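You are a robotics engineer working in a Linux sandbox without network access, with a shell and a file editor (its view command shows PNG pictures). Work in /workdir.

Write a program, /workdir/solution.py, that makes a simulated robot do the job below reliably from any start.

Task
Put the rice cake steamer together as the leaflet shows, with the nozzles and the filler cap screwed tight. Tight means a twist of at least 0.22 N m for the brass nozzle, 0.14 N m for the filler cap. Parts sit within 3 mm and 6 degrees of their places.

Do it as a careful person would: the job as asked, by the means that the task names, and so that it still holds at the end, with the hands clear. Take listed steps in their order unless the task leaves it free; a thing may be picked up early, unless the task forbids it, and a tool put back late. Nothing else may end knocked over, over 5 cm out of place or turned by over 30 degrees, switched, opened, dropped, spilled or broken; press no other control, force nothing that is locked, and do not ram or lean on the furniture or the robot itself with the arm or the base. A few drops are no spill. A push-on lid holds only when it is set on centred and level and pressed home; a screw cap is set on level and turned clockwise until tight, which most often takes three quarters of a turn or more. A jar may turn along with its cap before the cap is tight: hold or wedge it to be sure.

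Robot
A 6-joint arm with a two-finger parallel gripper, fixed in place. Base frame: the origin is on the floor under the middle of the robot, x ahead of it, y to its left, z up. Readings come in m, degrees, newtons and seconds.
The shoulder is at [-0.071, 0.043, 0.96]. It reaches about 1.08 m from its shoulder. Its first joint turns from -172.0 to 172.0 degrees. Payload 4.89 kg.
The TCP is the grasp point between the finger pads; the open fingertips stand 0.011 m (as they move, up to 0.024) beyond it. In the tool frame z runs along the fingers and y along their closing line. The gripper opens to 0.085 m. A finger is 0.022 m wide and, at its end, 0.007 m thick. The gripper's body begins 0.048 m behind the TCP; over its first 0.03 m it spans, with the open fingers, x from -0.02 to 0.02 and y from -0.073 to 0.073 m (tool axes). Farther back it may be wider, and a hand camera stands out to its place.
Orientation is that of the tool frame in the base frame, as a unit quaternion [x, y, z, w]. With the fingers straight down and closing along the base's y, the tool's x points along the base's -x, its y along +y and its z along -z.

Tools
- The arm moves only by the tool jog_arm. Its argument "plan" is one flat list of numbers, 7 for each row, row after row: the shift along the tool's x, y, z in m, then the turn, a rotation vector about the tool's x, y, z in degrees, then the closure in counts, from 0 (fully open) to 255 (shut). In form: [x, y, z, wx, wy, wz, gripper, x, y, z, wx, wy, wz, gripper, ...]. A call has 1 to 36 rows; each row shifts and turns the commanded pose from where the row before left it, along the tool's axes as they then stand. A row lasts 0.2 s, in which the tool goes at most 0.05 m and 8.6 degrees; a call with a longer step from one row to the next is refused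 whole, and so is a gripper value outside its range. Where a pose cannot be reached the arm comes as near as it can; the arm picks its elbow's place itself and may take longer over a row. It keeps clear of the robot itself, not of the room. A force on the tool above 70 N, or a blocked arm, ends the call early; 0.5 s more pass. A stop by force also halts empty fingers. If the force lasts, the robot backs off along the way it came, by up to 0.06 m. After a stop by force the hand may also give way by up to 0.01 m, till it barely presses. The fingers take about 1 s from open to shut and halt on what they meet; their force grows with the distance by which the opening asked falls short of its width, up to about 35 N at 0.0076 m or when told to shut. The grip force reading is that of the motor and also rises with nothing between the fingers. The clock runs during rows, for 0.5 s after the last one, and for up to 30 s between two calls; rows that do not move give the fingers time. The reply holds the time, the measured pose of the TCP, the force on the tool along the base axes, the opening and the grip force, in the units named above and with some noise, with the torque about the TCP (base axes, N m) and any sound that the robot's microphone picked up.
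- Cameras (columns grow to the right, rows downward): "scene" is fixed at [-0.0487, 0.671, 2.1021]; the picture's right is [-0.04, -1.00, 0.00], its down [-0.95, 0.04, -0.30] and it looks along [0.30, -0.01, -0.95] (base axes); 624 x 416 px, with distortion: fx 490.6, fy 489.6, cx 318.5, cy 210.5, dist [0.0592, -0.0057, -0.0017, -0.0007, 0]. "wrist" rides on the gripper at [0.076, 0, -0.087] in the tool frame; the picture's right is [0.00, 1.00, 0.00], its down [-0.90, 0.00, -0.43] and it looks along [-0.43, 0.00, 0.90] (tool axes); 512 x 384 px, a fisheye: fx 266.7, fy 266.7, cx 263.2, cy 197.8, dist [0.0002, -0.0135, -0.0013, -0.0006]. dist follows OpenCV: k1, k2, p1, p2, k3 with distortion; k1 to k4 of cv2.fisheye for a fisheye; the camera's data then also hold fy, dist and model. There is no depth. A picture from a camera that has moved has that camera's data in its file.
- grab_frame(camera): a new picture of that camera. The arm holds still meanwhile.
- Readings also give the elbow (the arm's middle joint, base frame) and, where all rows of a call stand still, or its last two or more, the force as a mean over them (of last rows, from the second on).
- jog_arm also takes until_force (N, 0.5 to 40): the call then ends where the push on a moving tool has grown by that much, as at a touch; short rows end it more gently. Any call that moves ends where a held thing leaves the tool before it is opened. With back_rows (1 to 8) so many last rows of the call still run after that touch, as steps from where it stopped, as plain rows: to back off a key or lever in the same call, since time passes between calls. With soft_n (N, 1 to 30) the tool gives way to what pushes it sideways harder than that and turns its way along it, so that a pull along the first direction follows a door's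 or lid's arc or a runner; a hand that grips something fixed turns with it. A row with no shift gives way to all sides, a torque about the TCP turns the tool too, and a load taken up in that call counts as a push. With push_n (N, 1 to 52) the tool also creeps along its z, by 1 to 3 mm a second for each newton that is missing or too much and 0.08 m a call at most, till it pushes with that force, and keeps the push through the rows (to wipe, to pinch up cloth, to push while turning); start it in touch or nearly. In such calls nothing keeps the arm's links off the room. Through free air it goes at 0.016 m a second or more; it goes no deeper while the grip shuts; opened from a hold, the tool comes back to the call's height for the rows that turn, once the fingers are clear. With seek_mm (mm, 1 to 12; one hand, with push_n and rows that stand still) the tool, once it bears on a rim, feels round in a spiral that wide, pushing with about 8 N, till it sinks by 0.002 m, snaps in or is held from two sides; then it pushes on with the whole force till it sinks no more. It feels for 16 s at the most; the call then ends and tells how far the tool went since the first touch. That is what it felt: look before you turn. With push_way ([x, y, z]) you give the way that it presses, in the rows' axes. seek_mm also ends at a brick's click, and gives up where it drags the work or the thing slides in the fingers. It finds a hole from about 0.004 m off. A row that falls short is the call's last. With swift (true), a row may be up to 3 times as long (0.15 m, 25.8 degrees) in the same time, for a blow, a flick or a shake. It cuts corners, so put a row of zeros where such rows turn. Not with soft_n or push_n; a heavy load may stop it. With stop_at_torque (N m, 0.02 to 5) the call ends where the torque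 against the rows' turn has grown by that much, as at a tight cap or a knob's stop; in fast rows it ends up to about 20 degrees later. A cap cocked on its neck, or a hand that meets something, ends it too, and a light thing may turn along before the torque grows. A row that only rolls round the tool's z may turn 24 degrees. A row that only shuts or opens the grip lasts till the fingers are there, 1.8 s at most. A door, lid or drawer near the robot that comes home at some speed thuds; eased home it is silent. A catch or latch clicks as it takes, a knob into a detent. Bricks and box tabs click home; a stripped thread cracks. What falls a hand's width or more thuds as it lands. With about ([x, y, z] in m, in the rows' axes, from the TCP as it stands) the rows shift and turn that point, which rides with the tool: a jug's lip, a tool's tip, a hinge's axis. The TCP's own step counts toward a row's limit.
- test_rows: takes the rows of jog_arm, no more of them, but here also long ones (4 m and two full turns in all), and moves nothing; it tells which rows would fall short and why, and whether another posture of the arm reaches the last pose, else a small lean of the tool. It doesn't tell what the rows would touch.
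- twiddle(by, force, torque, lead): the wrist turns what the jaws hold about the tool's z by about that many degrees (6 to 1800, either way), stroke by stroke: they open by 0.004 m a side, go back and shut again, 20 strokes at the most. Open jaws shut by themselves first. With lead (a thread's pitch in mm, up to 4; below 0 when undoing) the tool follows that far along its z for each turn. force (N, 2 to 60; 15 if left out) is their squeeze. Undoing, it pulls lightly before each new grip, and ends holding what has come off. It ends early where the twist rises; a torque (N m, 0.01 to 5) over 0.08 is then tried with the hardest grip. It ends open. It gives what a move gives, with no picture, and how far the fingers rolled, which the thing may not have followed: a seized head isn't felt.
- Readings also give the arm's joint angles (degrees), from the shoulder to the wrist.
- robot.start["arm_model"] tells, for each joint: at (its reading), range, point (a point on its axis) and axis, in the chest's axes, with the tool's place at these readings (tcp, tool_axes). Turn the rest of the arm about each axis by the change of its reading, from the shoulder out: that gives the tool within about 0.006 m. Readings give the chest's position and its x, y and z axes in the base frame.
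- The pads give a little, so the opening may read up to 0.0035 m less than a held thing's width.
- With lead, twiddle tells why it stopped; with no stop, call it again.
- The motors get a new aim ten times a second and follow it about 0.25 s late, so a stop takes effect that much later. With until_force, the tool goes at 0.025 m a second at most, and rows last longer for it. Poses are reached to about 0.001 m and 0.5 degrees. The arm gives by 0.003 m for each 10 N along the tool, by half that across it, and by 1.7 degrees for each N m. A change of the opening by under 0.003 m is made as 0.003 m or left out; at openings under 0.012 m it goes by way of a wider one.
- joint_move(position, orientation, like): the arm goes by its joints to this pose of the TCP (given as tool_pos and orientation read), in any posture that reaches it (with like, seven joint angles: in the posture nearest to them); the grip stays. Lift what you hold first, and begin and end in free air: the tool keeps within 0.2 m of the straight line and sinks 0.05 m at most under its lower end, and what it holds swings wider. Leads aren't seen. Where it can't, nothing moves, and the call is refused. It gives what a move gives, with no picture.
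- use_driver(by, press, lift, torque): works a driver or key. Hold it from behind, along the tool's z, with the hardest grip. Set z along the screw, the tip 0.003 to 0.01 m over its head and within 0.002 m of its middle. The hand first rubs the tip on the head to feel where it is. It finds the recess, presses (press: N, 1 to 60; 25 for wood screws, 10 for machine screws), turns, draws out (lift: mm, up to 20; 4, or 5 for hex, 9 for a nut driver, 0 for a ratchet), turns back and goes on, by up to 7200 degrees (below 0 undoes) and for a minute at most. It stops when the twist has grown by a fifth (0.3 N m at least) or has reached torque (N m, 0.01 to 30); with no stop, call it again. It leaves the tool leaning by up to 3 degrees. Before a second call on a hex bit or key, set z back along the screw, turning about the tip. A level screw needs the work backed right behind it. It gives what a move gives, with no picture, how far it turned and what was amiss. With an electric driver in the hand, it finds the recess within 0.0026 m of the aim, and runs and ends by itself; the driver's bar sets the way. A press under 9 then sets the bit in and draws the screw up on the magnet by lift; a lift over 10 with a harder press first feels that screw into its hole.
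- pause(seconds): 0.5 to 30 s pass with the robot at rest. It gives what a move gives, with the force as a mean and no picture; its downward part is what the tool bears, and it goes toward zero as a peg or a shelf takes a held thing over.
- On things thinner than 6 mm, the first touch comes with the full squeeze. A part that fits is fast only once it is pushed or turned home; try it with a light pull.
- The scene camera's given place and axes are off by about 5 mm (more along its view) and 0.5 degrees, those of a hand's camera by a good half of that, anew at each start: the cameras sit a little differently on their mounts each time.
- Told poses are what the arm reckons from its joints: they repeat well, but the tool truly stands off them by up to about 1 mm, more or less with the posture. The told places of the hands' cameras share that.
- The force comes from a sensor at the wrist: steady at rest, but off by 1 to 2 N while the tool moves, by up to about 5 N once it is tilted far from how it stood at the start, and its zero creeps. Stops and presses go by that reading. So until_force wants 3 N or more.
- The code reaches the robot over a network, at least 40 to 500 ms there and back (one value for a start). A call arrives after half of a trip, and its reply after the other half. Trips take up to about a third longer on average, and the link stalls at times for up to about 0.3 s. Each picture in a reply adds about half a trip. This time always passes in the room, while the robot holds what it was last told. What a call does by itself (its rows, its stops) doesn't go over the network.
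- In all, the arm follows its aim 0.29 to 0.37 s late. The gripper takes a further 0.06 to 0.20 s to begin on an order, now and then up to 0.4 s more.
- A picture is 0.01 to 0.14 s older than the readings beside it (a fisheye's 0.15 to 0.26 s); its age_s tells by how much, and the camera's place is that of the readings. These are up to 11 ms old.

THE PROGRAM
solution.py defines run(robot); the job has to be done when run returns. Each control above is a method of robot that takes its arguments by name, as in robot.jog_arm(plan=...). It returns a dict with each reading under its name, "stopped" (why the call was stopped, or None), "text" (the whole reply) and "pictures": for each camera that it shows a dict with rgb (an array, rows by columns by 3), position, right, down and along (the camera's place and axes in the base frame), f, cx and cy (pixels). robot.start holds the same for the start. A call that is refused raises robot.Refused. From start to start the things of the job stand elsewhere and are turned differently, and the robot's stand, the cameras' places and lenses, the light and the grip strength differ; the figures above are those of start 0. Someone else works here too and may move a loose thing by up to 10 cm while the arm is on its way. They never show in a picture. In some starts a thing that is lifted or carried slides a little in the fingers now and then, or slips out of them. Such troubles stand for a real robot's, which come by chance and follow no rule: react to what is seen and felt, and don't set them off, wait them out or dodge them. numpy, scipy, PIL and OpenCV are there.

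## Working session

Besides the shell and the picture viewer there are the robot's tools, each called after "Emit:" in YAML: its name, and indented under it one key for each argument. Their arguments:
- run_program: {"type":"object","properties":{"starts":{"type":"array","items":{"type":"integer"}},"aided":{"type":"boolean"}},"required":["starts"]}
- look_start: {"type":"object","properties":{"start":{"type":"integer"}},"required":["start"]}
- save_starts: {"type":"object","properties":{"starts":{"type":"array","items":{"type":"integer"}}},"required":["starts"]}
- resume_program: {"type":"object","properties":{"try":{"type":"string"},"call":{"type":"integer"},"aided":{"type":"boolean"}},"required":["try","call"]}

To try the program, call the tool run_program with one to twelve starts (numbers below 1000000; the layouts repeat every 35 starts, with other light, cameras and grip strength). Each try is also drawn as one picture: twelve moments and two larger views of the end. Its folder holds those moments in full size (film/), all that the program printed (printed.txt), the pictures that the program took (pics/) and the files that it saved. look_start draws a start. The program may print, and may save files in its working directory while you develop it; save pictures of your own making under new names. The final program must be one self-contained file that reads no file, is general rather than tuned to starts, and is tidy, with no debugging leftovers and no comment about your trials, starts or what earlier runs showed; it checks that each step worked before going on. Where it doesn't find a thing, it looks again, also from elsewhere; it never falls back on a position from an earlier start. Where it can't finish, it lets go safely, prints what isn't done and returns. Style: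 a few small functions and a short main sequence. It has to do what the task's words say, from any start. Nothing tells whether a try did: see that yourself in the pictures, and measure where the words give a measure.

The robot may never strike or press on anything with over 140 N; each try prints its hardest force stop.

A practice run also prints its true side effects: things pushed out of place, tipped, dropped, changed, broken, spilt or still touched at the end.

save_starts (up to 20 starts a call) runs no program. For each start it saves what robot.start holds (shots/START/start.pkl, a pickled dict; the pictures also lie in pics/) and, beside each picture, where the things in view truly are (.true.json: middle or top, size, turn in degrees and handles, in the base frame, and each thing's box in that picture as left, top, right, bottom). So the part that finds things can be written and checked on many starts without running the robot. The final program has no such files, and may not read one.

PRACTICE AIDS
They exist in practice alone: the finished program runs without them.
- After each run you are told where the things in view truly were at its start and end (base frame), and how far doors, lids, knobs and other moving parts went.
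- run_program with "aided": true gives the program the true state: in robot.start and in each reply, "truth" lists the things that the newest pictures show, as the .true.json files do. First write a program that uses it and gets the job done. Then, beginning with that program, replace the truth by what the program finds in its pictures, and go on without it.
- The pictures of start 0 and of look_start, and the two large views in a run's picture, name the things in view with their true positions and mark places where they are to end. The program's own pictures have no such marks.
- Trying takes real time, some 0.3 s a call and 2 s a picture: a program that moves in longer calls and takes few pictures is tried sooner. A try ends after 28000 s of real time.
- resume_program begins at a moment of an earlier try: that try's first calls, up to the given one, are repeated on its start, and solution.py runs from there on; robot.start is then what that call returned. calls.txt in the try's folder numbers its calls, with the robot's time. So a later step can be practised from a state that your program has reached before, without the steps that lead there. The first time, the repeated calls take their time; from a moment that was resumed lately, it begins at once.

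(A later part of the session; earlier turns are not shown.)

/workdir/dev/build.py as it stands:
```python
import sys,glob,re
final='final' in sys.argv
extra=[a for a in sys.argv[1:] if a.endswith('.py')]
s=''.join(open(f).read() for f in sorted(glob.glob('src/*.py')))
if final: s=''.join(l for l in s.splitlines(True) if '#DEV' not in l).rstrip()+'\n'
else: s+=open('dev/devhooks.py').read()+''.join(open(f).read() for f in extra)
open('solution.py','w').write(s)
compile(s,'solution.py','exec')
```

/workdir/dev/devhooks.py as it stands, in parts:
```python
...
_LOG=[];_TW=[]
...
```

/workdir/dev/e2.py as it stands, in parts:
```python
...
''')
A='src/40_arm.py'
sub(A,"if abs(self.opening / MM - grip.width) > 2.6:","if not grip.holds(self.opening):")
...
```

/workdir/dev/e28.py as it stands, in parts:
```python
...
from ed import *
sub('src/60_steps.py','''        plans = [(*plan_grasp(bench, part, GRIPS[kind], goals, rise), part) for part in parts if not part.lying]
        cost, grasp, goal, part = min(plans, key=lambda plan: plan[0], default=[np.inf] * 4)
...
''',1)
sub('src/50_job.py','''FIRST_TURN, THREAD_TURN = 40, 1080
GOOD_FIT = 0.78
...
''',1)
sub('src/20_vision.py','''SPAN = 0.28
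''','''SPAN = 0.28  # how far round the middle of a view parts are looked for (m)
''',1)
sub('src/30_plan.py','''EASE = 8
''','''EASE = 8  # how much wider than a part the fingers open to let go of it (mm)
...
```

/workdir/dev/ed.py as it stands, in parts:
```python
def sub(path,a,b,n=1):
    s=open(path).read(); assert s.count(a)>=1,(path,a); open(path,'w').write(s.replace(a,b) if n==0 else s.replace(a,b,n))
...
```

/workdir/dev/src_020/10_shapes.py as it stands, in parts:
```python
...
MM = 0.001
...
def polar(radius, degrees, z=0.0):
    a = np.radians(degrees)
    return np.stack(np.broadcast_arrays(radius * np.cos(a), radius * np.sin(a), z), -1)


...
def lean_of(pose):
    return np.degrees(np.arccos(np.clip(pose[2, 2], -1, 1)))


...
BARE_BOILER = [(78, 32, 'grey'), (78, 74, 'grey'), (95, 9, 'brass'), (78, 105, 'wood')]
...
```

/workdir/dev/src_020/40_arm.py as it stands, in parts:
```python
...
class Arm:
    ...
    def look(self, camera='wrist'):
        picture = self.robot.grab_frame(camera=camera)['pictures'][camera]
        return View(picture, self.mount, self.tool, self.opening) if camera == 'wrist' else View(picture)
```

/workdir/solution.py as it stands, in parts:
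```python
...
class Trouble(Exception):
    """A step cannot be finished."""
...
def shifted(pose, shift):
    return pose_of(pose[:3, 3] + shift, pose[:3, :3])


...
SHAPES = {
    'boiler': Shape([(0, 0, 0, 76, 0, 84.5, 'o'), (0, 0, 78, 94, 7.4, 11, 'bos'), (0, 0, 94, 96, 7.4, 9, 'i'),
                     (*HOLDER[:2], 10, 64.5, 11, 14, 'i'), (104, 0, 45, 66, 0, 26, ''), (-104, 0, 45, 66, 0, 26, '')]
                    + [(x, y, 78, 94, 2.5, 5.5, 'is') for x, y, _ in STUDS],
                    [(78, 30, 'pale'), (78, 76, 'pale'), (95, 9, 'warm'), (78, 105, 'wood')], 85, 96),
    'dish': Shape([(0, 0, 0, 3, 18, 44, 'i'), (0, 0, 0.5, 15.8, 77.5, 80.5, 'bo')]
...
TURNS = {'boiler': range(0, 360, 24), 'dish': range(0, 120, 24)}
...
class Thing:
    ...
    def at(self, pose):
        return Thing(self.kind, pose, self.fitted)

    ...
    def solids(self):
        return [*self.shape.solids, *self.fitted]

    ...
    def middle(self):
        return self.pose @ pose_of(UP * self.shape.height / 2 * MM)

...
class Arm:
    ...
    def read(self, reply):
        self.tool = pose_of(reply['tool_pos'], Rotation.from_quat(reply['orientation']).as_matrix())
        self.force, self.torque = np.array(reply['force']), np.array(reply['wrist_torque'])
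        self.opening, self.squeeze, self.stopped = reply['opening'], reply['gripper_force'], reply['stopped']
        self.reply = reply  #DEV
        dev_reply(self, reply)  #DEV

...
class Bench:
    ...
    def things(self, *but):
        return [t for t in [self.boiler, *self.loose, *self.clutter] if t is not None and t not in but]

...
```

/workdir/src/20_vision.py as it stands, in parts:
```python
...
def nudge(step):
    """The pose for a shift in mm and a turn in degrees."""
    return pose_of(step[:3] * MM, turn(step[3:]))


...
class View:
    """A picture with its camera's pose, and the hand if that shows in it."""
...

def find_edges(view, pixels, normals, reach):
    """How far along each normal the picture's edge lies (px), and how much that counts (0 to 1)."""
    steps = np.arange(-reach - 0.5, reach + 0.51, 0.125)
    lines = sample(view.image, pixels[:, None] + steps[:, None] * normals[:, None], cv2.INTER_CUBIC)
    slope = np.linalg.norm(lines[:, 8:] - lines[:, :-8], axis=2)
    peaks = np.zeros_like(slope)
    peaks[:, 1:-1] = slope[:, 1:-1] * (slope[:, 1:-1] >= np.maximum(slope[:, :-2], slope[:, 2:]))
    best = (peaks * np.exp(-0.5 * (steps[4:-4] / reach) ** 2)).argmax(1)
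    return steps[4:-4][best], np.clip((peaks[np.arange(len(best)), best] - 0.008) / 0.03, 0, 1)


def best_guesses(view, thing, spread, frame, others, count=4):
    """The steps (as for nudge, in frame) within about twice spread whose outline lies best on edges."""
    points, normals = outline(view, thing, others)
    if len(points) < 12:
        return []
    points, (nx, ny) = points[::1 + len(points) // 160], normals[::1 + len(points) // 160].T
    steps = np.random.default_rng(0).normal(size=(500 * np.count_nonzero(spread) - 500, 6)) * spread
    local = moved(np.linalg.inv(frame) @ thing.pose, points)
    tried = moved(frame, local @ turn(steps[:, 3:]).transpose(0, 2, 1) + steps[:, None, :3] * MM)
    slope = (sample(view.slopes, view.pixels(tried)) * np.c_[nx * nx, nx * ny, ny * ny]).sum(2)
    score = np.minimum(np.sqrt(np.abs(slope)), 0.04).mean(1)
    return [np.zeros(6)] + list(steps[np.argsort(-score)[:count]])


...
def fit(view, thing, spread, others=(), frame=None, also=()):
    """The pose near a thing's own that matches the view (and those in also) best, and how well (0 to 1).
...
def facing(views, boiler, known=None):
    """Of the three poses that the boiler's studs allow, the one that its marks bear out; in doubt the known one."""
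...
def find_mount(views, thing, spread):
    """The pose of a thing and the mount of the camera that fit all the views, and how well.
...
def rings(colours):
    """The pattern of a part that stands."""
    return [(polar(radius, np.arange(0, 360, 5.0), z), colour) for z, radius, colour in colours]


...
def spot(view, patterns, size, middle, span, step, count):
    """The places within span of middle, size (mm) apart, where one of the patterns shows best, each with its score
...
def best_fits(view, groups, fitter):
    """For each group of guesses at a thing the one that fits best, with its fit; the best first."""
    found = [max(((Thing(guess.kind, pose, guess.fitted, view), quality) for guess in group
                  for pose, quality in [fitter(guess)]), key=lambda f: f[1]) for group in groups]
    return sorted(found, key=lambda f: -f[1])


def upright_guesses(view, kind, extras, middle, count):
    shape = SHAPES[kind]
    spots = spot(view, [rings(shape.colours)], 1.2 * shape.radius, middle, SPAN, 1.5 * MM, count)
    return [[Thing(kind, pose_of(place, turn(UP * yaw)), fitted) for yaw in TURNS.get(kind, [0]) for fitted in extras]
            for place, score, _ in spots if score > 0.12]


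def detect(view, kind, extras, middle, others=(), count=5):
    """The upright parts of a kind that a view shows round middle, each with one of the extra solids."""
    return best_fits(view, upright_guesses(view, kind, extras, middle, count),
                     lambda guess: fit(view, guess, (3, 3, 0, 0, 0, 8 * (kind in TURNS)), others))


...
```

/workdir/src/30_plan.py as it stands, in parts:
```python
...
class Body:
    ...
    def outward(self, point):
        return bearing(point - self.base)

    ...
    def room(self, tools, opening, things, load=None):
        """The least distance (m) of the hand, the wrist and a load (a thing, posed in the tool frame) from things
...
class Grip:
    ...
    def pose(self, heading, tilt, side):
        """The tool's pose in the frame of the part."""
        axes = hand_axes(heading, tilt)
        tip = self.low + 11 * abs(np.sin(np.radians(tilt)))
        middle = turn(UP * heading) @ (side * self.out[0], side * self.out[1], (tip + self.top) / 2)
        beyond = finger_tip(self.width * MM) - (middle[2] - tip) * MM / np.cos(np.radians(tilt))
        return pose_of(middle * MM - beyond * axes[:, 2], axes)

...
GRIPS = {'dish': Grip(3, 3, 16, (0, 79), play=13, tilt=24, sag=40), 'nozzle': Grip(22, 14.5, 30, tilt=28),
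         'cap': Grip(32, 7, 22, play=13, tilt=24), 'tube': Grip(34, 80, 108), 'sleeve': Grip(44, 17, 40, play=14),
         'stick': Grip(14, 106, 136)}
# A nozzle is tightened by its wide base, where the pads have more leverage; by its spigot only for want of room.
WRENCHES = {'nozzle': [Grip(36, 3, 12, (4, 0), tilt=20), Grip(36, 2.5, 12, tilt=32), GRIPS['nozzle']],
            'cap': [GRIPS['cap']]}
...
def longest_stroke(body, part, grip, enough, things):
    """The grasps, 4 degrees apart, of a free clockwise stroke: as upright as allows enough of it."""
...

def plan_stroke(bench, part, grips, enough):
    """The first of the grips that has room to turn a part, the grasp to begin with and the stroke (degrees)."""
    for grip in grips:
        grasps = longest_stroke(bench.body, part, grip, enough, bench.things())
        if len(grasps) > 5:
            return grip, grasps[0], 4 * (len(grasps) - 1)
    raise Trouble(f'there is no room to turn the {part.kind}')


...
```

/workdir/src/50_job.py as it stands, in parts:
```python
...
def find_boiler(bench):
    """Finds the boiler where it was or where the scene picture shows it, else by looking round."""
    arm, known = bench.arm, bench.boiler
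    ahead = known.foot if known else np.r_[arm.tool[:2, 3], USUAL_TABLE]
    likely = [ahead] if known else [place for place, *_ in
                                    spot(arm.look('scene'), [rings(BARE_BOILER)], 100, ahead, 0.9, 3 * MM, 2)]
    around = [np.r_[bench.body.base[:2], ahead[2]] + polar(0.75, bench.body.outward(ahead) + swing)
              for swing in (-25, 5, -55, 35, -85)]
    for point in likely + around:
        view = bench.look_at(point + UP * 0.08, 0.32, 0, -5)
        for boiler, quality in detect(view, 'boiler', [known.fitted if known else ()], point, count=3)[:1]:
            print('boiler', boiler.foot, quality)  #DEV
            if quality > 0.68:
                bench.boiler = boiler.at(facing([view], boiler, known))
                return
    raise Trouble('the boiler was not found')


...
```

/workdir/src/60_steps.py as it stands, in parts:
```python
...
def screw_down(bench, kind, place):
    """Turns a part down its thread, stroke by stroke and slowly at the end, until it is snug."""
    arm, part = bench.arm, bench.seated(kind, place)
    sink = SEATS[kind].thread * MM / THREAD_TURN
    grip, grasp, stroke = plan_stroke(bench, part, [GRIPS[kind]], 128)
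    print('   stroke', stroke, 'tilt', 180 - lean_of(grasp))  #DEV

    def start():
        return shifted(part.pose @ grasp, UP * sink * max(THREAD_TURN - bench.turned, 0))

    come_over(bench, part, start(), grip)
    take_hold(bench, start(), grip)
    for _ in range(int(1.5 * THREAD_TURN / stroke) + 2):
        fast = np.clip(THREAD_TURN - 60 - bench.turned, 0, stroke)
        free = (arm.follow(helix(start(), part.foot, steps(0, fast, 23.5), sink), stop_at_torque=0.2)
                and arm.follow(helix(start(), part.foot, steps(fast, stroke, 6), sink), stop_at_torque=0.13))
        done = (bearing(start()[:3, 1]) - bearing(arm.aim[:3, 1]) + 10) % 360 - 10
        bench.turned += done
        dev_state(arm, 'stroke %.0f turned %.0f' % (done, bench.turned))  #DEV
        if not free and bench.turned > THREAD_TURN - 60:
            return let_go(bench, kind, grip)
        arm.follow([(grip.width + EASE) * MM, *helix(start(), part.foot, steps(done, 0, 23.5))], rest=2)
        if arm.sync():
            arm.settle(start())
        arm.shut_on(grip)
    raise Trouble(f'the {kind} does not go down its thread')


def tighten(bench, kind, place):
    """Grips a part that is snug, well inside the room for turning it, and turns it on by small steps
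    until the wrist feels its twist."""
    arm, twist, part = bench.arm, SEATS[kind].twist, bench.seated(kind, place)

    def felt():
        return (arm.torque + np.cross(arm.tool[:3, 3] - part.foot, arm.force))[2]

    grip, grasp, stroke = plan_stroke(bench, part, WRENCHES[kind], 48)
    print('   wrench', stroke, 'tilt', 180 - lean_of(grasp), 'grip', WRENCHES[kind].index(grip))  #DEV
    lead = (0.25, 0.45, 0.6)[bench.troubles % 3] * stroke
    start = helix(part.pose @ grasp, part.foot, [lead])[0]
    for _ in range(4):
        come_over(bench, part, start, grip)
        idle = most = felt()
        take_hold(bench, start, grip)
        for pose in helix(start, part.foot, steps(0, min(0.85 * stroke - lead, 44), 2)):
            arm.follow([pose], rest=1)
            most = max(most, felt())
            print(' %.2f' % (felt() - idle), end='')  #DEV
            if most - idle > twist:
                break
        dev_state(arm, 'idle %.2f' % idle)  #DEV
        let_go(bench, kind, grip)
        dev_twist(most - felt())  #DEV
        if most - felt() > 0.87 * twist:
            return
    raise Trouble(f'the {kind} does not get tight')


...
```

```bash
cd /workdir; cat > dev/e29.py <<'EOF'
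import sys; sys.path.insert(0,'dev')
from ed import *
sub('src/30_plan.py','''def plan_stroke(bench, part, grips, enough):
    """The first of the grips that has room to turn a part, the grasp to begin with and the stroke (degrees)."""
    for grip in grips:
        grasps = longest_stroke(bench.body, part, grip, enough, bench.things())
        if len(grasps) > 5:
            return grip, grasps[0], 4 * (len(grasps) - 1)
    raise Trouble(f'there is no room to turn the {part.kind}')
''','''def plan_strokes(bench, part, grips, enough):
    """Those of the grips that have room to turn a part, each with the grasp to begin with and the stroke (degrees)."""
    strokes = [longest_stroke(bench.body, part, grip, enough, bench.things()) for grip in grips]
    plans = [(grip, grasps[0], 4 * (len(grasps) - 1)) for grip, grasps in zip(grips, strokes) if len(grasps) > 5]
    if not plans:
        raise Trouble(f'there is no room to turn the {part.kind}')
    return plans
''',1)
sub('src/30_plan.py','''by its spigot only for want of room.''','''by its spigot as a last resort.''',1)
sub('src/60_steps.py','''    grip, grasp, stroke = plan_stroke(bench, part, [GRIPS[kind]], 128)
''','''    grip, grasp, stroke = plan_strokes(bench, part, [GRIPS[kind]], 128)[0]
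''',1)
sub('src/60_steps.py','''    grip, grasp, stroke = plan_stroke(bench, part, WRENCHES[kind], 48)
''','''    plans = plan_strokes(bench, part, WRENCHES[kind], 48)
    grip, grasp, stroke = plans[bench.troubles % len(plans)]
''',1)
sub('src/60_steps.py','''    lead = (0.25, 0.45, 0.6)[bench.troubles % 3] * stroke
''','''    lead = (0.25, 0.45, 0.6)[bench.troubles // len(plans) % 3] * stroke
''',1)
sub('src/60_steps.py','''    until the wrist feels its twist."""''','''    until the wrist feels its twist. After trouble, it takes another grip or grips at another angle."""''',1)
sub('src/20_vision.py','''def detect(view, kind, extras, middle, others=(), count=5):
    """The upright parts of a kind that a view shows round middle, each with one of the extra solids."""
    return best_fits(view, upright_guesses(view, kind, extras, middle, count),
                     lambda guess: fit(view, guess, (3, 3, 0, 0, 0, 8 * (kind in TURNS)), others))
''','''def detect(view, kind, extras, middle, others=(), count=5, depth=0):
    """The upright parts of a kind that a view shows round middle, each with one of the extra solids.
    depth: how far (mm) they may seem to stand higher or lower than middle."""
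    return best_fits(view, upright_guesses(view, kind, extras, middle, count),
                     lambda guess: fit(view, guess, (3, 3, depth, 0, 0, 8 * (kind in TURNS)), others))
''',1)
EOF
python3 dev/e29.py; python3 dev/build.py
cat > dev/t22.py <<'EOF'
import pickle,glob,json,numpy as np,sys,importlib.util,time,re
from PIL import Image
sp=importlib.util.spec_from_file_location('s','solution.py'); s=importlib.util.module_from_spec(sp); sys.modules['s']=s; sp.loader.exec_module(s)
np.set_printoptions(suppress=True,precision=1)
CAM=np.eye(4); CAM[:3,:3]=np.array([[0,1,0],[-0.9,0,-0.43],[-0.43,0,0.9]]).T; CAM[:3,:3]=s.Rotation.from_matrix(CAM[:3,:3]).as_matrix(); CAM[:3,3]=(0.076,0,-0.087)
def load(f,mount):
    p=json.load(open(f)); p['rgb']=np.array(Image.open(f[:-4]+'png').convert('RGB'))
    v=s.View(p); return s.View(p,mount,v.pose@np.linalg.inv(CAM),0.085)
rng=np.random.default_rng(int(sys.argv[1]))
for d in sorted(glob.glob(sys.argv[2])):
    t=open(d+'/printed.txt').read()
    m=re.findall(r'calibration \[(.*?)\] \[(.*?)\] ([\d.]+)',t)[0]
    foot=np.array(m[0].split(),float); mt=np.array(m[1].split(),float)
    nb=len(re.findall(r'^boiler \[',t.split('calibration')[0],re.M))
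    if nb!=1: continue
    fs=sorted(glob.glob(d+'/pics/*_wrist.json'))[1:7]
    want=np.r_[rng.normal(size=2)*4,rng.choice([-1,1])*rng.uniform(8,18)]
    off=s.nudge(np.r_[mt-want,rng.normal(size=3)*0.5])
    views=[load(f,off) for f in fs]
    out=[]
    for depth in (0,8):
        t0=time.time()
        b,q=s.detect(views[0],'boiler',[()],np.r_[foot[:2],0.74],count=3,depth=depth)[0]
        out.append('q%.2f z%+.0f'%(q,(b.foot[2]-0.74)*1000))
    for keep in (0,1):
        bo=b.at(b.pose if keep else s.shifted(b.pose,s.UP*(0.74-b.foot[2])))
        bo.pose=s.facing(views[1:],bo)
        bo.pose,_,q=s.find_mount(views[1:],bo,(5,5,4,0,0,5)); z=bo.foot[2]
        bo.pose=s.shifted(bo.pose,s.UP*(foot[2]-z))
        bo.pose,mount,q2=s.find_mount(views[1:],bo,(5,5,0.1,0,0,5))
        out.append('| q%.2f z%+.1f q%.2f e%s m%s'%(q,(z-foot[2])*1000,q2,(bo.foot-foot)[:2]*1000,(off@mount)[:3,3]*1000-mt))
    print(d[-8:],want,*out,flush=True)
EOF
export OMP_NUM_THREADS=1; (python3 dev/t22.py 1 'runs/020_*' > /tmp/a.txt 2>&1 &) ; python3 dev/t22.py 2 'runs/019_*' > /tmp/b.txt 2>&1; sleep 15; cat /tmp/a.txt /tmp/b.txt
```

```text
start142 [  1.4   3.3 -17.5] q0.70 z+0 q0.82 z-14 | q0.93 z-0.8 q0.94 e[ 0. -0.] m[-0.2 -0.1  0.1] | q0.94 z-0.9 q0.94 e[0. 0.] m[-0.  -0.1  0.1]
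start176 [ 2.3  1.5 -8.3] q0.68 z-0 q0.94 z-8 | q0.91 z-0.5 q0.91 e[-0.   0.1] m[-0.1  0.   0. ] | q0.90 z-0.6 q0.91 e[-0.  0.] m[-0.1  0.1  0.1]
start178 [-0.7 -1.9 -9.3] q0.75 z+0 q0.95 z-6 | q0.94 z-1.3 q0.93 e[0.1 0. ] m[0.2 0.  0.2] | q0.94 z-1.4 q0.92 e[ 0. -0.] m[0.2 0.2 0.2]
start179 [  0.   -1.1 -12.9] q0.68 z+0 q0.87 z-11 | q0.97 z-0.6 q0.97 e[ 0. -0.] m[0.2 0.1 0.1] | q0.97 z-0.6 q0.96 e[ 0. -0.] m[0.2 0.2 0.1]
start180 [-0.7 -1.7 17.7] q0.63 z+0 q0.92 z+19 | q0.97 z-0.4 q0.96 e[0. 0.] m[-0.3 -0.  -0. ] | q0.97 z-0.2 q0.96 e[0. 0.] m[-0.3 -0.1 -0.1]
start182 [ -1.5   8.2 -17.2] q0.58 z+0 q0.97 z-19 | q0.98 z-0.6 q0.97 e[-0.   0.1] m[ 0.  -0.1  0.2] | q0.97 z-0.7 q0.97 e[-0.   0.1] m[ 0.  -0.   0.2]
start184 [ 0.7  0.4 13.9] q0.66 z+0 q0.96 z+11 | q0.95 z-0.9 q0.95 e[0. 0.] m[-0.   0.   0.1] | q0.95 z-0.8 q0.95 e[0. 0.] m[-0. -0.  0.]
start186 [0.4 0.1 9.5] q0.79 z-0 q0.90 z+5 | q0.97 z-0.3 q0.97 e[-0.  0.] m[-0.  0.  0.] | q0.98 z-0.3 q0.97 e[-0.  0.] m[-0.  0.  0.]
start188 [-3.3  2.9 -8.8] q0.75 z+0 q0.94 z-6 | q0.96 z-0.8 q0.96 e[-0.  0.] m[-0.  -0.2 -0. ] | q0.96 z-0.9 q0.96 e[-0.  0.] m[-0.1 -0.2  0. ]
start189 [-5.  -1.3 -8.1] q0.73 z+0 q0.96 z-7 | q0.98 z-0.4 q0.97 e[-0.  0.] m[0.2 0.1 0.1] | q0.98 z-0.5 q0.97 e[-0.  0.] m[0.2 0.1 0.1]
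start191 [ 0.8 -1.9 16.1] q0.59 z+0 q0.96 z+18 | q0.95 z-0.4 q0.95 e[ 0. -0.] m[-0.1 -0.2 -0. ] | q0.95 z-0.4 q0.95 e[ 0. -0.] m[-0.1 -0.1 -0.1]
start193 [-1.2 -3.2 13.9] q0.61 z+0 q0.87 z+12 | q0.95 z-1.0 q0.94 e[-0. -0.] m[-0.1  0.   0.1] | q0.95 z-0.9 q0.94 e[-0. -0.] m[-0.1  0.1  0.1]
start140 [ 0.8 -2.1 -8.9] q0.68 z+0 q0.91 z-10 | q0.97 z-0.1 q0.97 e[ 0. -0.] m[-0.1  0.1  0.1] | q0.97 z-0.2 q0.97 e[ 0. -0.] m[-0.1  0.1  0.1]
start141 [ 3.1  1.1 14.6] q0.70 z+0 q0.93 z+10 | q0.96 z-0.3 q0.95 e[-0. -0.] m[ 0.  0. -0.] | q0.95 z-0.2 q0.95 e[-0. -0.] m[ 0.1  0.  -0. ]
start142 [ -3.2   1.8 -17.7] q0.69 z+0 q0.86 z-15 | q0.94 z-0.9 q0.94 e[ 0. -0.] m[ 0.1 -0.2  0.1] | q0.94 z-0.9 q0.95 e[ 0. -0.] m[ 0.  -0.2  0.1]
start146 [ 3.4  0.8 16.9] q0.73 z+0 q0.92 z+12 | q0.96 z-0.7 q0.95 e[-0. -0.] m[ 0.2 -0.2  0. ] | q0.96 z-0.6 q0.95 e[-0. -0.] m[ 0.1 -0.2  0. ]
start147 [ 8.2 -6.6  9. ] q0.73 z+0 q0.95 z+10 | q0.96 z-0.8 q0.95 e[-0. -0.] m[-0.2  0.3  0.1] | q0.96 z-0.8 q0.94 e[ 0. -0.] m[-0.2  0.3  0.1]
start148 [  2.9   0.8 -12.1] q0.62 z+0 q0.91 z-12 | q0.95 z-0.4 q0.95 e[0. 0.] m[ 0.  -0.   0.1] | q0.96 z-0.4 q0.96 e[0. 0.] m[-0.   0.1  0.1]
start150 [ -1.7   1.  -16.3] q0.63 z+0 q0.94 z-13 | q0.98 z-0.9 q0.98 e[0.1 0.1] m[ 0.2 -0.1  0.2] | q0.98 z-0.9 q0.97 e[0.  0.1] m[ 0.1 -0.1  0.2]
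start152 [-0.9  5.3  9. ] q0.86 z-0 q0.83 z+4 | q0.92 z-0.9 q0.94 e[-0. -0.] m[-0.2 -0.1 -0. ] | q0.93 z-0.9 q0.94 e[-0. -0.] m[-0.2 -0.1 -0.1]
start155 [  0.6   4.9 -17.7] q0.52 z+0 q0.87 z-20 | q0.97 z-0.9 q0.97 e[0.1 0. ] m[-0.1  0.1  0.3] | q0.97 z-1.0 q0.97 e[0.1 0. ] m[-0.1  0.2  0.2]
start156 [-3.1  2.6 -9.8] q0.66 z+0 q0.95 z-9 | q0.96 z-0.7 q0.96 e[-0. -0.] m[ 0.1 -0.1  0.1] | q0.97 z-0.7 q0.96 e[-0. -0.] m[ 0.  -0.2  0.1]
start157 [-4.3 -6.1 14.2] q0.61 z+0 q0.90 z+14 | q0.96 z+0.1 q0.96 e[-0. -0.] m[0.  0.1 0. ] | q0.96 z+0.3 q0.96 e[-0. -0.] m[-0.   0.1 -0. ]
start159 [ -3.    1.9 -13.1] q0.66 z+0 q0.92 z-9 | q0.97 z-0.9 q0.96 e[-0.  -0.1] m[ 0.1 -0.2  0.1] | q0.96 z-0.9 q0.96 e[ 0.  -0.1] m[ 0.1 -0.2  0.1]
```

```bash
cd /workdir; cat > dev/e30.py <<'EOF'
import sys; sys.path.insert(0,'dev')
from ed import *
sub('src/50_job.py','''    """Finds the boiler where it was or where the scene picture shows it, else by looking round."""
    arm, known = bench.arm, bench.boiler
''','''    """Finds the boiler where it was or where the scene picture shows it, else by looking round.
    Its height is left free for as long as the ground is not measured."""
    arm, known, base = bench.arm, bench.boiler, bench.body.base
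''',1)
sub('src/50_job.py','''                                    spot(arm.look('scene'), [rings(BARE_BOILER)], 100, ahead, 0.9, 3 * MM, 2)]
    around = [np.r_[bench.body.base[:2], ahead[2]] + polar(0.75, bench.body.outward(ahead) + swing)
''','''                                    spot(arm.look('scene'), [rings(BARE_BOILER)], 100, ahead, 0.9, 3 * MM, 3)
                                    if np.linalg.norm(place - base) > 0.6]
    around = [np.r_[base[:2], ahead[2]] + polar(0.75, bench.body.outward(ahead) + swing)
''',1)
sub('src/50_job.py','''        for boiler, quality in detect(view, 'boiler', [known.fitted if known else ()], point, count=3)[:1]:
''','''        fits = detect(view, 'boiler', [known.fitted if known else ()], point, (), 3, 0 if bench.body.ground else 8)
        for boiler, quality in fits[:1]:
''',1)
EOF
python3 dev/e30.py; awk 'length>120 && !/#DEV/' src/*.py
cat > dev/x8.py <<'EOF'
_rng=np.random.default_rng()
_ps=plan_strokes
def plan_strokes(bench, part, grips, enough):
    b=bench.body; span=b.span
    dist=np.hypot(*(bench.boiler.foot-b.base)[:2])
    try:
        for far in (0.985,0.97,0.955,0.94,0.92,0)[int(len(grips)==3 and bench.troubles>0)*2:]:
            b.span=span-max(far-dist,0)
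            try:
                r=_ps(bench,part,grips,enough)
                if len(grips)==3: _LOG.append('far %.3f '%far+' '.join('g%d t%.0f s%d'%(grips.index(p[0]),180-lean_of(p[1]),p[2]) for p in r))
                return r
            except Trouble:
                if far==0: raise
    finally: b.span=span
def dev_end(bench):
    print(' '*2100); print('twists',*_TW,'left',sum(map(len,bench.open_seats.values())),'real %.0f'%(_tm.time()-_T0)); print(*_LOG[:10],sep='\n')
EOF
python3 dev/build.py dev/x8.py && echo ok
```

```text
ok
```

Emit:
run_program:
  starts: [227,246,261,252]
  aided: true

```text
start 227: the program ran to its end; ended at 1245 s after 541 calls; force stops 0; side effects: none; picture: runs/022_start227/film.png
truly, at the start (base frame, m): steamer boiler middle [0.495, 0.769, 0.788], turned -39.0 degrees; drip dish middle [0.268, 0.939, 0.752], turned -16.0 degrees; bamboo tube middle [0.61, 0.549, 0.799], turned -45.0 degrees; rattan sleeve middle [0.548, 0.488, 0.764], turned -45.0 degrees; bamboo tube middle [0.661, 0.498, 0.799], turned -5.0 degrees; rattan sleeve middle [0.599, 0.437, 0.764], turned -45.0 degrees; bamboo tube middle [0.686, 0.423, 0.799], turned -16.0 degrees; rattan sleeve middle [0.628, 0.362, 0.764], turned -98.0 degrees; push stick middle [0.756, 0.523, 0.813], turned -45.0 degrees; brass nozzle middle [0.13, 0.886, 0.76], turned -41.0 degrees; brass nozzle middle [0.159, 0.824, 0.76], turned 14.0 degrees; brass nozzle middle [0.236, 0.795, 0.76], turned -41.0 degrees; filler cap middle [0.685, 0.594, 0.755], turned -45.0 degrees
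truly, at the end (base frame, m): steamer boiler middle [0.496, 0.768, 0.788], turned -39.0 degrees; drip dish middle [0.496, 0.766, 0.826], turned -39.0 degrees; bamboo tube middle [0.515, 0.716, 0.888], turned -34.0 degrees; rattan sleeve middle [0.529, 0.809, 0.893], turned -104.0 degrees; bamboo tube middle [0.441, 0.775, 0.888], turned 1.0 degrees; rattan sleeve middle [0.442, 0.775, 0.893], turned -63.0 degrees; bamboo tube middle [0.529, 0.808, 0.888], turned -65.0 degrees; rattan sleeve middle [0.515, 0.716, 0.893], turned -67.0 degrees; push stick middle [0.492, 0.868, 0.827], turned -134.0 degrees; brass nozzle middle [0.441, 0.774, 0.837], turned 37.0 degrees; brass nozzle middle [0.528, 0.808, 0.837], turned 21.0 degrees; filler cap middle [0.495, 0.766, 0.833], turned -23.0 degrees; leaflet middle [0.773, 0.847, 0.873], turned -47.0 degrees; drip dish tray middle [0.242, 0.909, 0.747], turned -41.0 degrees
. ] turn [ 0.   0.  -0.1] lean 0.0  [v89]
    check stick q 0.86 moved [ 1.3  0.8 -0.2] turn [-0.1  0.   0. ] lean 0.1 err [3.  1.4 0.3] tilt 0 [v90]
== saved stick done call 539 t=1239 real=8374 cpu=111
                                                                                                                                                                                                                                                                                                                                                                                                                                                                                                                                                                                                                                                                                                                                                                                                                                                                                                                                                                                                                                                                                                                                                                                                                                                                                                              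                                                                                                                                                                                                                                                                                                                                                                                                                                                                                                                                                                                                                                                                                                                                                                                                                                                                      
twists 0.36 0.32 0.38 0.24 left 0 real 8386
t=126 the arm was stopped (stopped in row 4: the held thing left the tool; t
far 0.970 g1 t32 s44
far 0.985 g2 t20 s76
far 0.985 g0 t20 s20 g2 t16 s80

start 246: the program ran to its end; ended at 1253 s after 564 calls; force stops 0; side effects: none; picture: runs/022_start246/film.png
truly, at the start (base frame, m): steamer boiler middle [0.462, 0.797, 0.788], turned 42.0 degrees; drip dish middle [0.278, 0.977, 0.752], turned -22.0 degrees; bamboo tube middle [0.592, 0.601, 0.799], turned -48.0 degrees; rattan sleeve middle [0.527, 0.544, 0.764], turned -48.0 degrees; bamboo tube middle [0.639, 0.547, 0.799], turned -8.0 degrees; rattan sleeve middle [0.574, 0.49, 0.764], turned -48.0 degrees; bamboo tube middle [0.687, 0.493, 0.799], turned 32.0 degrees; rattan sleeve middle [0.622, 0.436, 0.764], turned -48.0 degrees; push stick middle [0.736, 0.566, 0.813], turned -48.0 degrees; brass nozzle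 middle [0.135, 0.94, 0.76], turned -47.0 degrees; brass nozzle middle [0.183, 0.889, 0.76], turned -47.0 degrees; brass nozzle middle [0.23, 0.837, 0.76], turned -47.0 degrees; filler cap middle [0.67, 0.641, 0.755], turned -48.0 degrees
truly, at the end (base frame, m): steamer boiler middle [0.462, 0.796, 0.788], turned 42.0 degrees; drip dish middle [0.464, 0.793, 0.826], turned -78.0 degrees; bamboo tube middle [0.428, 0.834, 0.888], turned -96.0 degrees; rattan sleeve middle [0.428, 0.834, 0.893], turned -77.0 degrees; bamboo tube middle [0.517, 0.805, 0.888], turned -47.0 degrees; rattan sleeve middle [0.517, 0.805, 0.893], turned -96.0 degrees; bamboo tube middle [0.448, 0.743, 0.888], turned 58.0 degrees; rattan sleeve middle [0.447, 0.743, 0.893], turned -26.0 degrees; push stick middle [0.364, 0.808, 0.827], turned -16.0 degrees; brass nozzle middle [0.517, 0.805, 0.837], turned -92.0 degrees; brass nozzle middle [0.447, 0.743, 0.837], turned 18.0 degrees; brass nozzle middle [0.427, 0.834, 0.837], turned 70.0 degrees; filler cap middle [0.464, 0.794, 0.833], turned -23.0 degrees; drip dish tray middle [0.249, 0.95, 0.747], turned -48.0 degrees; leaflet middle [0.608, 1.07, 0.873], turned -41.0 degrees
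 w=14.1 sq=25
    boiler boiler q 0.85 moved [-0.2 -0.3 -0. ] turn [ 0.  0. -0.] lean 0.0  [v85]
    check stick q 0.95 moved [ 0.5  0.2 -0.8] turn [0.1 0.1 0. ] lean 0.1 err [-0.3 -0.2 -1.1] tilt 0 [v86]
== saved stick done call 562 t=1248 real=8628 cpu=90
                                                                                                                                                                                                                                                                                                                                                                                                                                                                                                                                                                                                                                                                                                                                                                                                                                                                                                                                                                                                                                                                                                                                                                                                                                                                                                                                                                                                                                                                                                                                                                                                                                                                                                                                                                                                                                                                                                                                                                                                                                                                                                                                                                                    
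twists 0.30 0.31 0.36 0.28 left 0 real 8641
survey saw 11
far 0.970 g2 t28 s56
far 0.985 g2 t28 s56
far 0.985 g0 t12 s52 g1 t8 s28 g2 t8 s48

start 261: the program ran to its end; ended at 1269 s after 615 calls; force stops 0; side effects: none; picture: runs/022_start261/film.png
truly, at the start (base frame, m): steamer boiler middle [0.565, 0.752, 0.788], turned 123.0 degrees; drip dish middle [0.346, 0.926, 0.752], turned -20.0 degrees; bamboo tube middle [0.678, 0.551, 0.799], turned -40.0 degrees; rattan sleeve middle [0.623, 0.485, 0.764], turned -40.0 degrees; bamboo tube middle [0.734, 0.505, 0.799], turned 0.0 degrees; rattan sleeve middle [0.678, 0.438, 0.764], turned -40.0 degrees; bamboo tube middle [0.789, 0.459, 0.799], turned 40.0 degrees; rattan sleeve middle [0.733, 0.392, 0.764], turned -40.0 degrees; push stick middle [0.827, 0.538, 0.813], turned -40.0 degrees; brass nozzle middle [0.205, 0.884, 0.76], turned -45.0 degrees; brass nozzle middle [0.255, 0.834, 0.76], turned -45.0 degrees; brass nozzle middle [0.304, 0.785, 0.76], turned -45.0 degrees; filler cap middle [0.75, 0.602, 0.755], turned -40.0 degrees
truly, at the end (base frame, m): steamer boiler middle [0.564, 0.75, 0.788], turned 123.0 degrees; drip dish middle [0.566, 0.752, 0.826], turned 4.0 degrees; bamboo tube middle [0.614, 0.726, 0.888], turned -97.0 degrees; rattan sleeve middle [0.522, 0.721, 0.893], turned -2.0 degrees; bamboo tube middle [0.522, 0.722, 0.888], turned 23.0 degrees; rattan sleeve middle [0.564, 0.804, 0.893], turned -62.0 degrees; bamboo tube middle [0.564, 0.805, 0.888], turned -11.0 degrees; rattan sleeve middle [0.615, 0.726, 0.893], turned -92.0 degrees; push stick middle [0.537, 0.654, 0.827], turned -12.0 degrees; brass nozzle middle [0.563, 0.805,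 0.837], turned 33.0 degrees; brass nozzle middle [0.521, 0.722, 0.837], turned 12.0 degrees; brass nozzle middle [0.615, 0.727, 0.837], turned -165.0 degrees; filler cap middle [0.566, 0.751, 0.833], turned 23.0 degrees; bamboo tube tray middle [0.73, 0.501, 0.752], turned -40.0 degrees; leaflet middle [0.752, 0.931, 0.873], turned -44.0 degrees; drip dish tray middle [0.318, 0.898, 0.747], turned -45.0 degrees
 0.2 0. ] lean 0.2 err [0.9 0.  0.3] tilt 0 [v95]
== saved stick done call 613 t=1265 real=8514 cpu=133
                                                                                                                                                                                                                                                                                                                                                                                                                                                                                                                                                                                                                                                                                                                                                                                                                                                                                                                                                                                                                                                                                                                                                                                                                                                                                                                                                                                                                                                                                                                                                                                                                                                                                                                                                                                                                                                                                                                                                        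                                                                                                                                                                                                                            
twists 0.33 0.29 0.35 0.25 left 0 real 8528
t=117 the arm was stopped (stopped in row 4: the held thing left the tool; t
far 0.970 g1 t32 s24 g2 t28 s40
far 0.985 g2 t24 s52
far 0.985 g0 t12 s48 g1 t12 s28 g2 t12 s92
t=1159 the arm was stopped (stopped in row 5: the held thing left the tool; t

start 252: the program ran to its end; ended at 1164 s after 530 calls; force stops 0; side effects: none; picture: runs/022_start252/film.png
truly, at the start (base frame, m): steamer boiler middle [0.648, 0.637, 0.788], turned -151.0 degrees; drip dish middle [0.423, 0.841, 0.752], turned -22.0 degrees; bamboo tube middle [0.752, 0.472, 0.799], turned -45.0 degrees; rattan sleeve middle [0.69, 0.41, 0.764], turned -45.0 degrees; bamboo tube middle [0.787, 0.414, 0.799], turned -124.0 degrees; rattan sleeve middle [0.741, 0.359, 0.764], turned -45.0 degrees; bamboo tube middle [0.817, 0.334, 0.799], turned -150.0 degrees; rattan sleeve middle [0.765, 0.291, 0.764], turned -162.0 degrees; push stick middle [0.898, 0.445, 0.813], turned -45.0 degrees; brass nozzle middle [0.28, 0.802, 0.76], turned -47.0 degrees; brass nozzle middle [0.328, 0.751, 0.76], turned -47.0 degrees; brass nozzle middle [0.376, 0.7, 0.76], turned -47.0 degrees; filler cap middle [0.827, 0.516, 0.755], turned -45.0 degrees
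truly, at the end (base frame, m): steamer boiler middle [0.647, 0.636, 0.788], turned -152.0 degrees; drip dish middle [0.647, 0.638, 0.826], turned -32.0 degrees; bamboo tube middle [0.672, 0.591, 0.888], turned -36.0 degrees; rattan sleeve middle [0.675, 0.684, 0.893], turned -87.0 degrees; bamboo tube middle [0.592, 0.64, 0.888], turned -105.0 degrees; rattan sleeve middle [0.672, 0.59, 0.893], turned -31.0 degrees; bamboo tube middle [0.675, 0.684, 0.888], turned -172.0 degrees; rattan sleeve middle [0.592, 0.639, 0.893], turned -133.0 degrees; push stick middle [0.742, 0.6, 0.827], turned -16.0 degrees; brass nozzle middle [0.672, 0.591, 0.837], turned -71.0 degrees; brass nozzle middle [0.674, 0.684, 0.837], turned -123.0 degrees; brass nozzle middle [0.592, 0.639, 0.837], turned -14.0 degrees; leaflet middle [0.862, 0.794, 0.873], turned -44.0 degrees; bamboo tube tray middle [0.799, 0.417, 0.752], turned -45.0 degrees
-0.08] w=13.5 sq=24
    boiler boiler q 0.84 moved [ 0.4 -0.6  0. ] turn [0.  0.  0.1] lean 0.0  [v85]
    check stick q 0.93 moved [-0.5  1.2 -0.2] turn [-0.1 -0.  -0. ] lean 0.1 err [-1.2  1.1 -0.3] tilt 0 [v86]
== saved stick done call 528 t=1158 real=8204 cpu=88
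                                                                                                                                                                                                                                                                                                                                                                                                                                                                                                                                                                                                                                                                                                                                                                                                                                                                                                                                                                                                                                                                                                                                                                                                                                                                                                                                                                                                                                                                                                                                                                                                                                                                                                                                                                                                                                                                                                                                                                                                                                                                                                                                                                                    
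twists 0.36 0.27 0.35 0.22 left 0 real 8214
survey saw 11
far 0.970 g1 t32 s44
far 0.985 g2 t20 s72
far 0.985 g0 t20 s24 g2 t16 s84
```

```bash
cd /workdir; for s in 246 252; do grep -m3 "loose" runs/022_start$s/printed.txt | cut -c1-260; done; grep -l "survey saw" runs/0{18,19,20,21}*/printed.txt; uptime
```

```text
   loose ca(670,642) tu(687,494) tu(592,602) tu(639,548) sl(526,544) sl(622,436) sl(574,490) st(736,567)
   loose di(279,977) no(183,889) no(230,838) ca(670,642) tu(687,494) tu(592,602) tu(639,548) sl(526,544) sl(622,436) sl(574,490) st(736,567)
   loose di(279,977) no(136,941) no(230,837) no(183,889) ca(670,642) tu(687,494) tu(592,602) tu(639,548) sl(526,544) sl(622,436) sl(574,490) st(736,567)
   loose ca(827,516) tu(787,414) tu(817,334) tu(751,472) sl(765,291) sl(741,359) sl(690,410) st(897,445)
   loose di(423,840) no(376,701) no(328,751) ca(827,516) tu(787,414) tu(817,334) tu(751,472) sl(765,291) sl(741,359) sl(690,410) st(897,445)
   loose di(422,840) no(328,751) no(376,701) no(280,802) ca(827,516) tu(787,414) tu(817,334) tu(751,472) sl(765,291) sl(741,359) sl(690,410) st(897,445)
 03:58:16 up 19:26,  0 users,  load average: 0.17, 0.09, 0.08
```

```bash
cd /workdir; ls runs/022_start246/v00[1-3]* runs/022_start252/v00[1-3]*; python3 - <<'EOF'
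from PIL import Image
a=Image.open('runs/022_start246/v002_loose.jpg'); b=Image.open('runs/022_start252/v002_loose.jpg')
im=Image.new('RGB',(1400,525)); im.paste(a.resize((700,525)),(0,0)); im.paste(b.resize((700,525)),(700,0)); im.save('dev/a.png')
EOF
```

```text
runs/022_start246/v001_loose.jpg
runs/022_start246/v001_loose.pkl
runs/022_start246/v002_loose.jpg
runs/022_start246/v002_loose.pkl
runs/022_start246/v003_loose.jpg
runs/022_start246/v003_loose.pkl
runs/022_start252/v001_loose.jpg
runs/022_start252/v001_loose.pkl
runs/022_start252/v002_loose.jpg
runs/022_start252/v002_loose.pkl
runs/022_start252/v003_loose.jpg
runs/022_start252/v003_loose.pkl
```

View /workdir/dev/a.png

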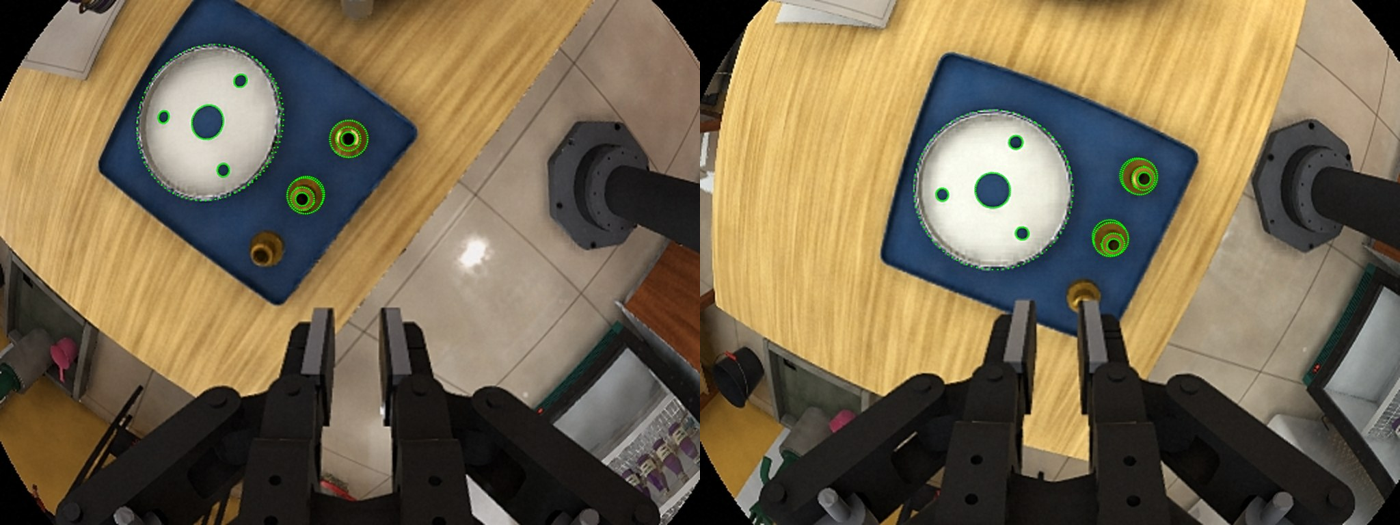

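```bash
cd /workdir; cat > dev/t23.py <<'EOF'
import pickle,glob,json,numpy as np,sys,importlib.util
sp=importlib.util.spec_from_file_location('s','solution.py'); s=importlib.util.module_from_spec(sp); sys.modules['s']=s; sp.loader.exec_module(s)
for f in sys.argv[1:]:
    d=pickle.load(open(f,'rb')); v=s.View(d['lens'],np.eye(4),d['tool'],d['opening']); v.pose=d['pose']
    middle=np.r_[v.pose[:2,3]+0.3*v.pose[:2,2]*(v.pose[2,3]-0.74),0.744]
    sh=s.SHAPES['nozzle']
    print([(p[:2].round(3).tolist(),round(sc,2)) for p,sc,_ in s.spot(v,[s.rings(sh.colours)],1.2*sh.radius,middle,s.SPAN,1.5e-3,5)])
    print([(t.foot[:2].round(3).tolist(),round(q,2)) for t,q in s.detect(v,'nozzle',[()],middle)])
EOF
python3 dev/t23.py runs/022_start246/v002_loose.pkl runs/022_start246/v003_loose.pkl runs/022_start252/v002_loose.pkl runs/022_start252/v003_loose.pkl runs/021_start211/v002_loose.pkl
```

```text
[([0.183, 0.889], 0.86), ([0.137, 0.94], 0.7), ([0.23, 0.837], 0.66), ([0.182, 0.868], 0.1), ([0.158, 0.939], 0.09)]
[([0.183, 0.889], 0.95), ([0.23, 0.838], 0.82), ([0.136, 0.941], 0.81)]
[([0.23, 0.838], 0.73), ([0.184, 0.889], 0.55), ([0.137, 0.94], 0.48), ([0.185, 0.868], 0.1), ([0.232, 0.817], 0.09)]
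[([0.136, 0.941], 0.94), ([0.23, 0.837], 0.91), ([0.183, 0.889], 0.88)]
[([0.376, 0.7], 0.8), ([0.328, 0.751], 0.79), ([0.295, 0.798], 0.29), ([0.342, 0.735], 0.08), ([0.34, 0.769], 0.07)]
[([0.376, 0.701], 0.95), ([0.328, 0.751], 0.92), ([0.284, 0.801], 0.55)]
[([0.376, 0.701], 0.83), ([0.329, 0.752], 0.77), ([0.283, 0.801], 0.42), ([0.35, 0.743], 0.08), ([0.371, 0.722], 0.07)]
[([0.328, 0.751], 0.95), ([0.376, 0.701], 0.94), ([0.28, 0.802], 0.94)]
[([0.183, 0.889], 0.86), ([0.229, 0.838], 0.81), ([0.136, 0.94], 0.72), ([0.132, 0.919], 0.09), ([0.18, 0.868], 0.09)]
[([0.182, 0.89], 0.94), ([0.23, 0.838], 0.94), ([0.135, 0.941], 0.93)]
```

```bash
cd /workdir; rm -rf dev/src_022; cp -r src dev/src_022; python3 dev/build.py final; wc -l solution.py; grep -n "dev_\|DEV\|truth\|open(\|print(" solution.py; awk 'length>120' solution.py; python3 -m pyflakes solution.py 2>&1 | head; python3 - <<'EOF'
import ast,re
t=open('solution.py').read(); m=ast.parse(t)
names=[n.name for n in ast.walk(m) if isinstance(n,(ast.FunctionDef,ast.ClassDef))]+[x.id for n in m.body if isinstance(n,ast.Assign) for tg in n.targets for x in ast.walk(tg) if isinstance(x,ast.Name)]
print('unused',[n for n in names if len(re.findall(r'\b'+n+r'\b',t))<2])
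for f in ast.walk(m):
    if isinstance(f,ast.FunctionDef):
        st={x.id for x in ast.walk(f) if isinstance(x,ast.Name) and isinstance(x.ctx,ast.Store)}; ld={x.id for x in ast.walk(f) if isinstance(x,ast.Name) and isinstance(x.ctx,ast.Load)}
        u=st-ld-{'_'}
        if u: print(f.name,u)
EOF
grep -n "squeeze" solution.py; sed -n '/^def find_boiler/,/^def feel_height/p' solution.py; tail -32 solution.py
```

```text
1282 solution.py
1268:            print('Trouble:', trouble)
1280:        print('Not done:', ', '.join(kind for kind, seats in bench.open_seats.items() if seats))
python3.13: No module named pyflakes
unused ['run']
718:        self.opening, self.squeeze, self.stopped = reply['opening'], reply['gripper_force'], reply['stopped']
def find_boiler(bench):
    """Finds the boiler where it was or where the scene picture shows it, else by looking round.
    Its height is left free for as long as the ground is not measured."""
    arm, known, base = bench.arm, bench.boiler, bench.body.base
    ahead = known.foot if known else np.r_[arm.tool[:2, 3], USUAL_TABLE]
    likely = [ahead] if known else [place for place, *_ in
                                    spot(arm.look('scene'), [rings(BARE_BOILER)], 100, ahead, 0.9, 3 * MM, 3)
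                                    if np.linalg.norm(place - base) > 0.6]
    around = [np.r_[base[:2], ahead[2]] + polar(0.75, bench.body.outward(ahead) + swing)
              for swing in (-25, 5, -55, 35, -85)]
    for point in likely + around:
        view = bench.look_at(point + UP * 0.08, 0.32, 0, -5)
        fits = detect(view, 'boiler', [known.fitted if known else ()], point, (), 3, 0 if bench.body.ground else 8)
        for boiler, quality in fits[:1]:
            if quality > 0.68:
                bench.boiler = boiler.at(facing([view], boiler, known))
                return
    raise Trouble('the boiler was not found')


def feel_height(bench):
    if bench.load:
        bench.loose.append(bench.taken.at(shifted(bench.taken.pose, (bench.held.foot - bench.taken.foot) * (1, 1, 0))))
    bench.load = None
    arm.follow([min(arm.opening + EASE * MM, 0.085)] * (arm.closure == 255))
    arm.lift(0.06)


def persist(bench, step, *arguments):
    """Does a step; after trouble it backs off, looks for the boiler anew and tries again."""
    bench.blocked = []
    for bench.troubles in range(6):
        try:
            if bench.troubles:
                back_off(bench)
                find_boiler(bench)
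            return step(bench, *arguments)
        except (Trouble, bench.arm.robot.Refused) as trouble:
            print('Trouble:', trouble)
    raise Trouble(f'{step.__name__} did not work')


def run(robot):
    bench = Bench(robot)
    try:
        persist(bench, survey)
        for kind, seats in bench.open_seats.items():
            while seats:
                fit_part(bench, kind)
    except Trouble:
        print('Not done:', ', '.join(kind for kind, seats in bench.open_seats.items() if seats))
    with suppress(Trouble, robot.Refused):
        back_off(bench)
```

```bash
cd /workdir; cat > dev/e31.py <<'EOF'
import sys,re; sys.path.insert(0,'dev')
from ed import *
sub('src/40_arm.py','''        self.opening, self.squeeze, self.stopped = reply['opening'], reply['gripper_force'], reply['stopped']
''','''        self.opening, self.stopped = reply['opening'], reply['stopped']
        self.squeeze = reply['gripper_force']  #DEV
''',1)
sub('src/60_steps.py','''        if most - felt() > 0.87 * twist:
            return
''','''        if most - felt() > 0.87 * twist:
            print(f'The {kind} is tight at {most - felt():.2f} N m.')
            return
''',1)
t=open('src/20_vision.py').read()
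def rename(t,fn,a,b):
    i=t.index('def '+fn); j=t.index('\n\n\n',i); doc=t.index('"""',t.index('"""',i)+3)+3
    return t[:doc]+re.sub(r'\b'+a+r'\b',b,t[doc:j])+t[j:]
t=rename(t,'find_edges','steps','ticks'); t=rename(t,'best_guesses','steps','draws')
open('src/20_vision.py','w').write(t)
EOF
python3 dev/e31.py; python3 dev/build.py final; awk 'length>120' solution.py; sed -n '/^def find_edges/,/^def refine/p' solution.py; python3 dev/t23.py runs/022_start246/v002_loose.pkl; cp solution.py dev/final_1.py
```

```text
def find_edges(view, pixels, normals, reach):
    """How far along each normal the picture's edge lies (px), and how much that counts (0 to 1)."""
    ticks = np.arange(-reach - 0.5, reach + 0.51, 0.125)
    lines = sample(view.image, pixels[:, None] + ticks[:, None] * normals[:, None], cv2.INTER_CUBIC)
    slope = np.linalg.norm(lines[:, 8:] - lines[:, :-8], axis=2)
    peaks = np.zeros_like(slope)
    peaks[:, 1:-1] = slope[:, 1:-1] * (slope[:, 1:-1] >= np.maximum(slope[:, :-2], slope[:, 2:]))
    best = (peaks * np.exp(-0.5 * (ticks[4:-4] / reach) ** 2)).argmax(1)
    return ticks[4:-4][best], np.clip((peaks[np.arange(len(best)), best] - 0.008) / 0.03, 0, 1)


def best_guesses(view, thing, spread, frame, others, count=4):
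    """The steps (as for nudge, in frame) within about twice spread whose outline lies best on edges."""
    points, normals = outline(view, thing, others)
    if len(points) < 12:
        return []
    points, (nx, ny) = points[::1 + len(points) // 160], normals[::1 + len(points) // 160].T
    draws = np.random.default_rng(0).normal(size=(500 * np.count_nonzero(spread) - 500, 6)) * spread
    local = moved(np.linalg.inv(frame) @ thing.pose, points)
    tried = moved(frame, local @ turn(draws[:, 3:]).transpose(0, 2, 1) + draws[:, None, :3] * MM)
    slope = (sample(view.slopes, view.pixels(tried)) * np.c_[nx * nx, nx * ny, ny * ny]).sum(2)
    score = np.minimum(np.sqrt(np.abs(slope)), 0.04).mean(1)
    return [np.zeros(6)] + list(draws[np.argsort(-score)[:count]])


def refine(views, thing, step, spread, frame, others):
[([0.183, 0.889], 0.86), ([0.137, 0.94], 0.7), ([0.23, 0.837], 0.66), ([0.182, 0.868], 0.1), ([0.158, 0.939], 0.09)]
[([0.183, 0.889], 0.95), ([0.23, 0.838], 0.82), ([0.136, 0.941], 0.81)]
```

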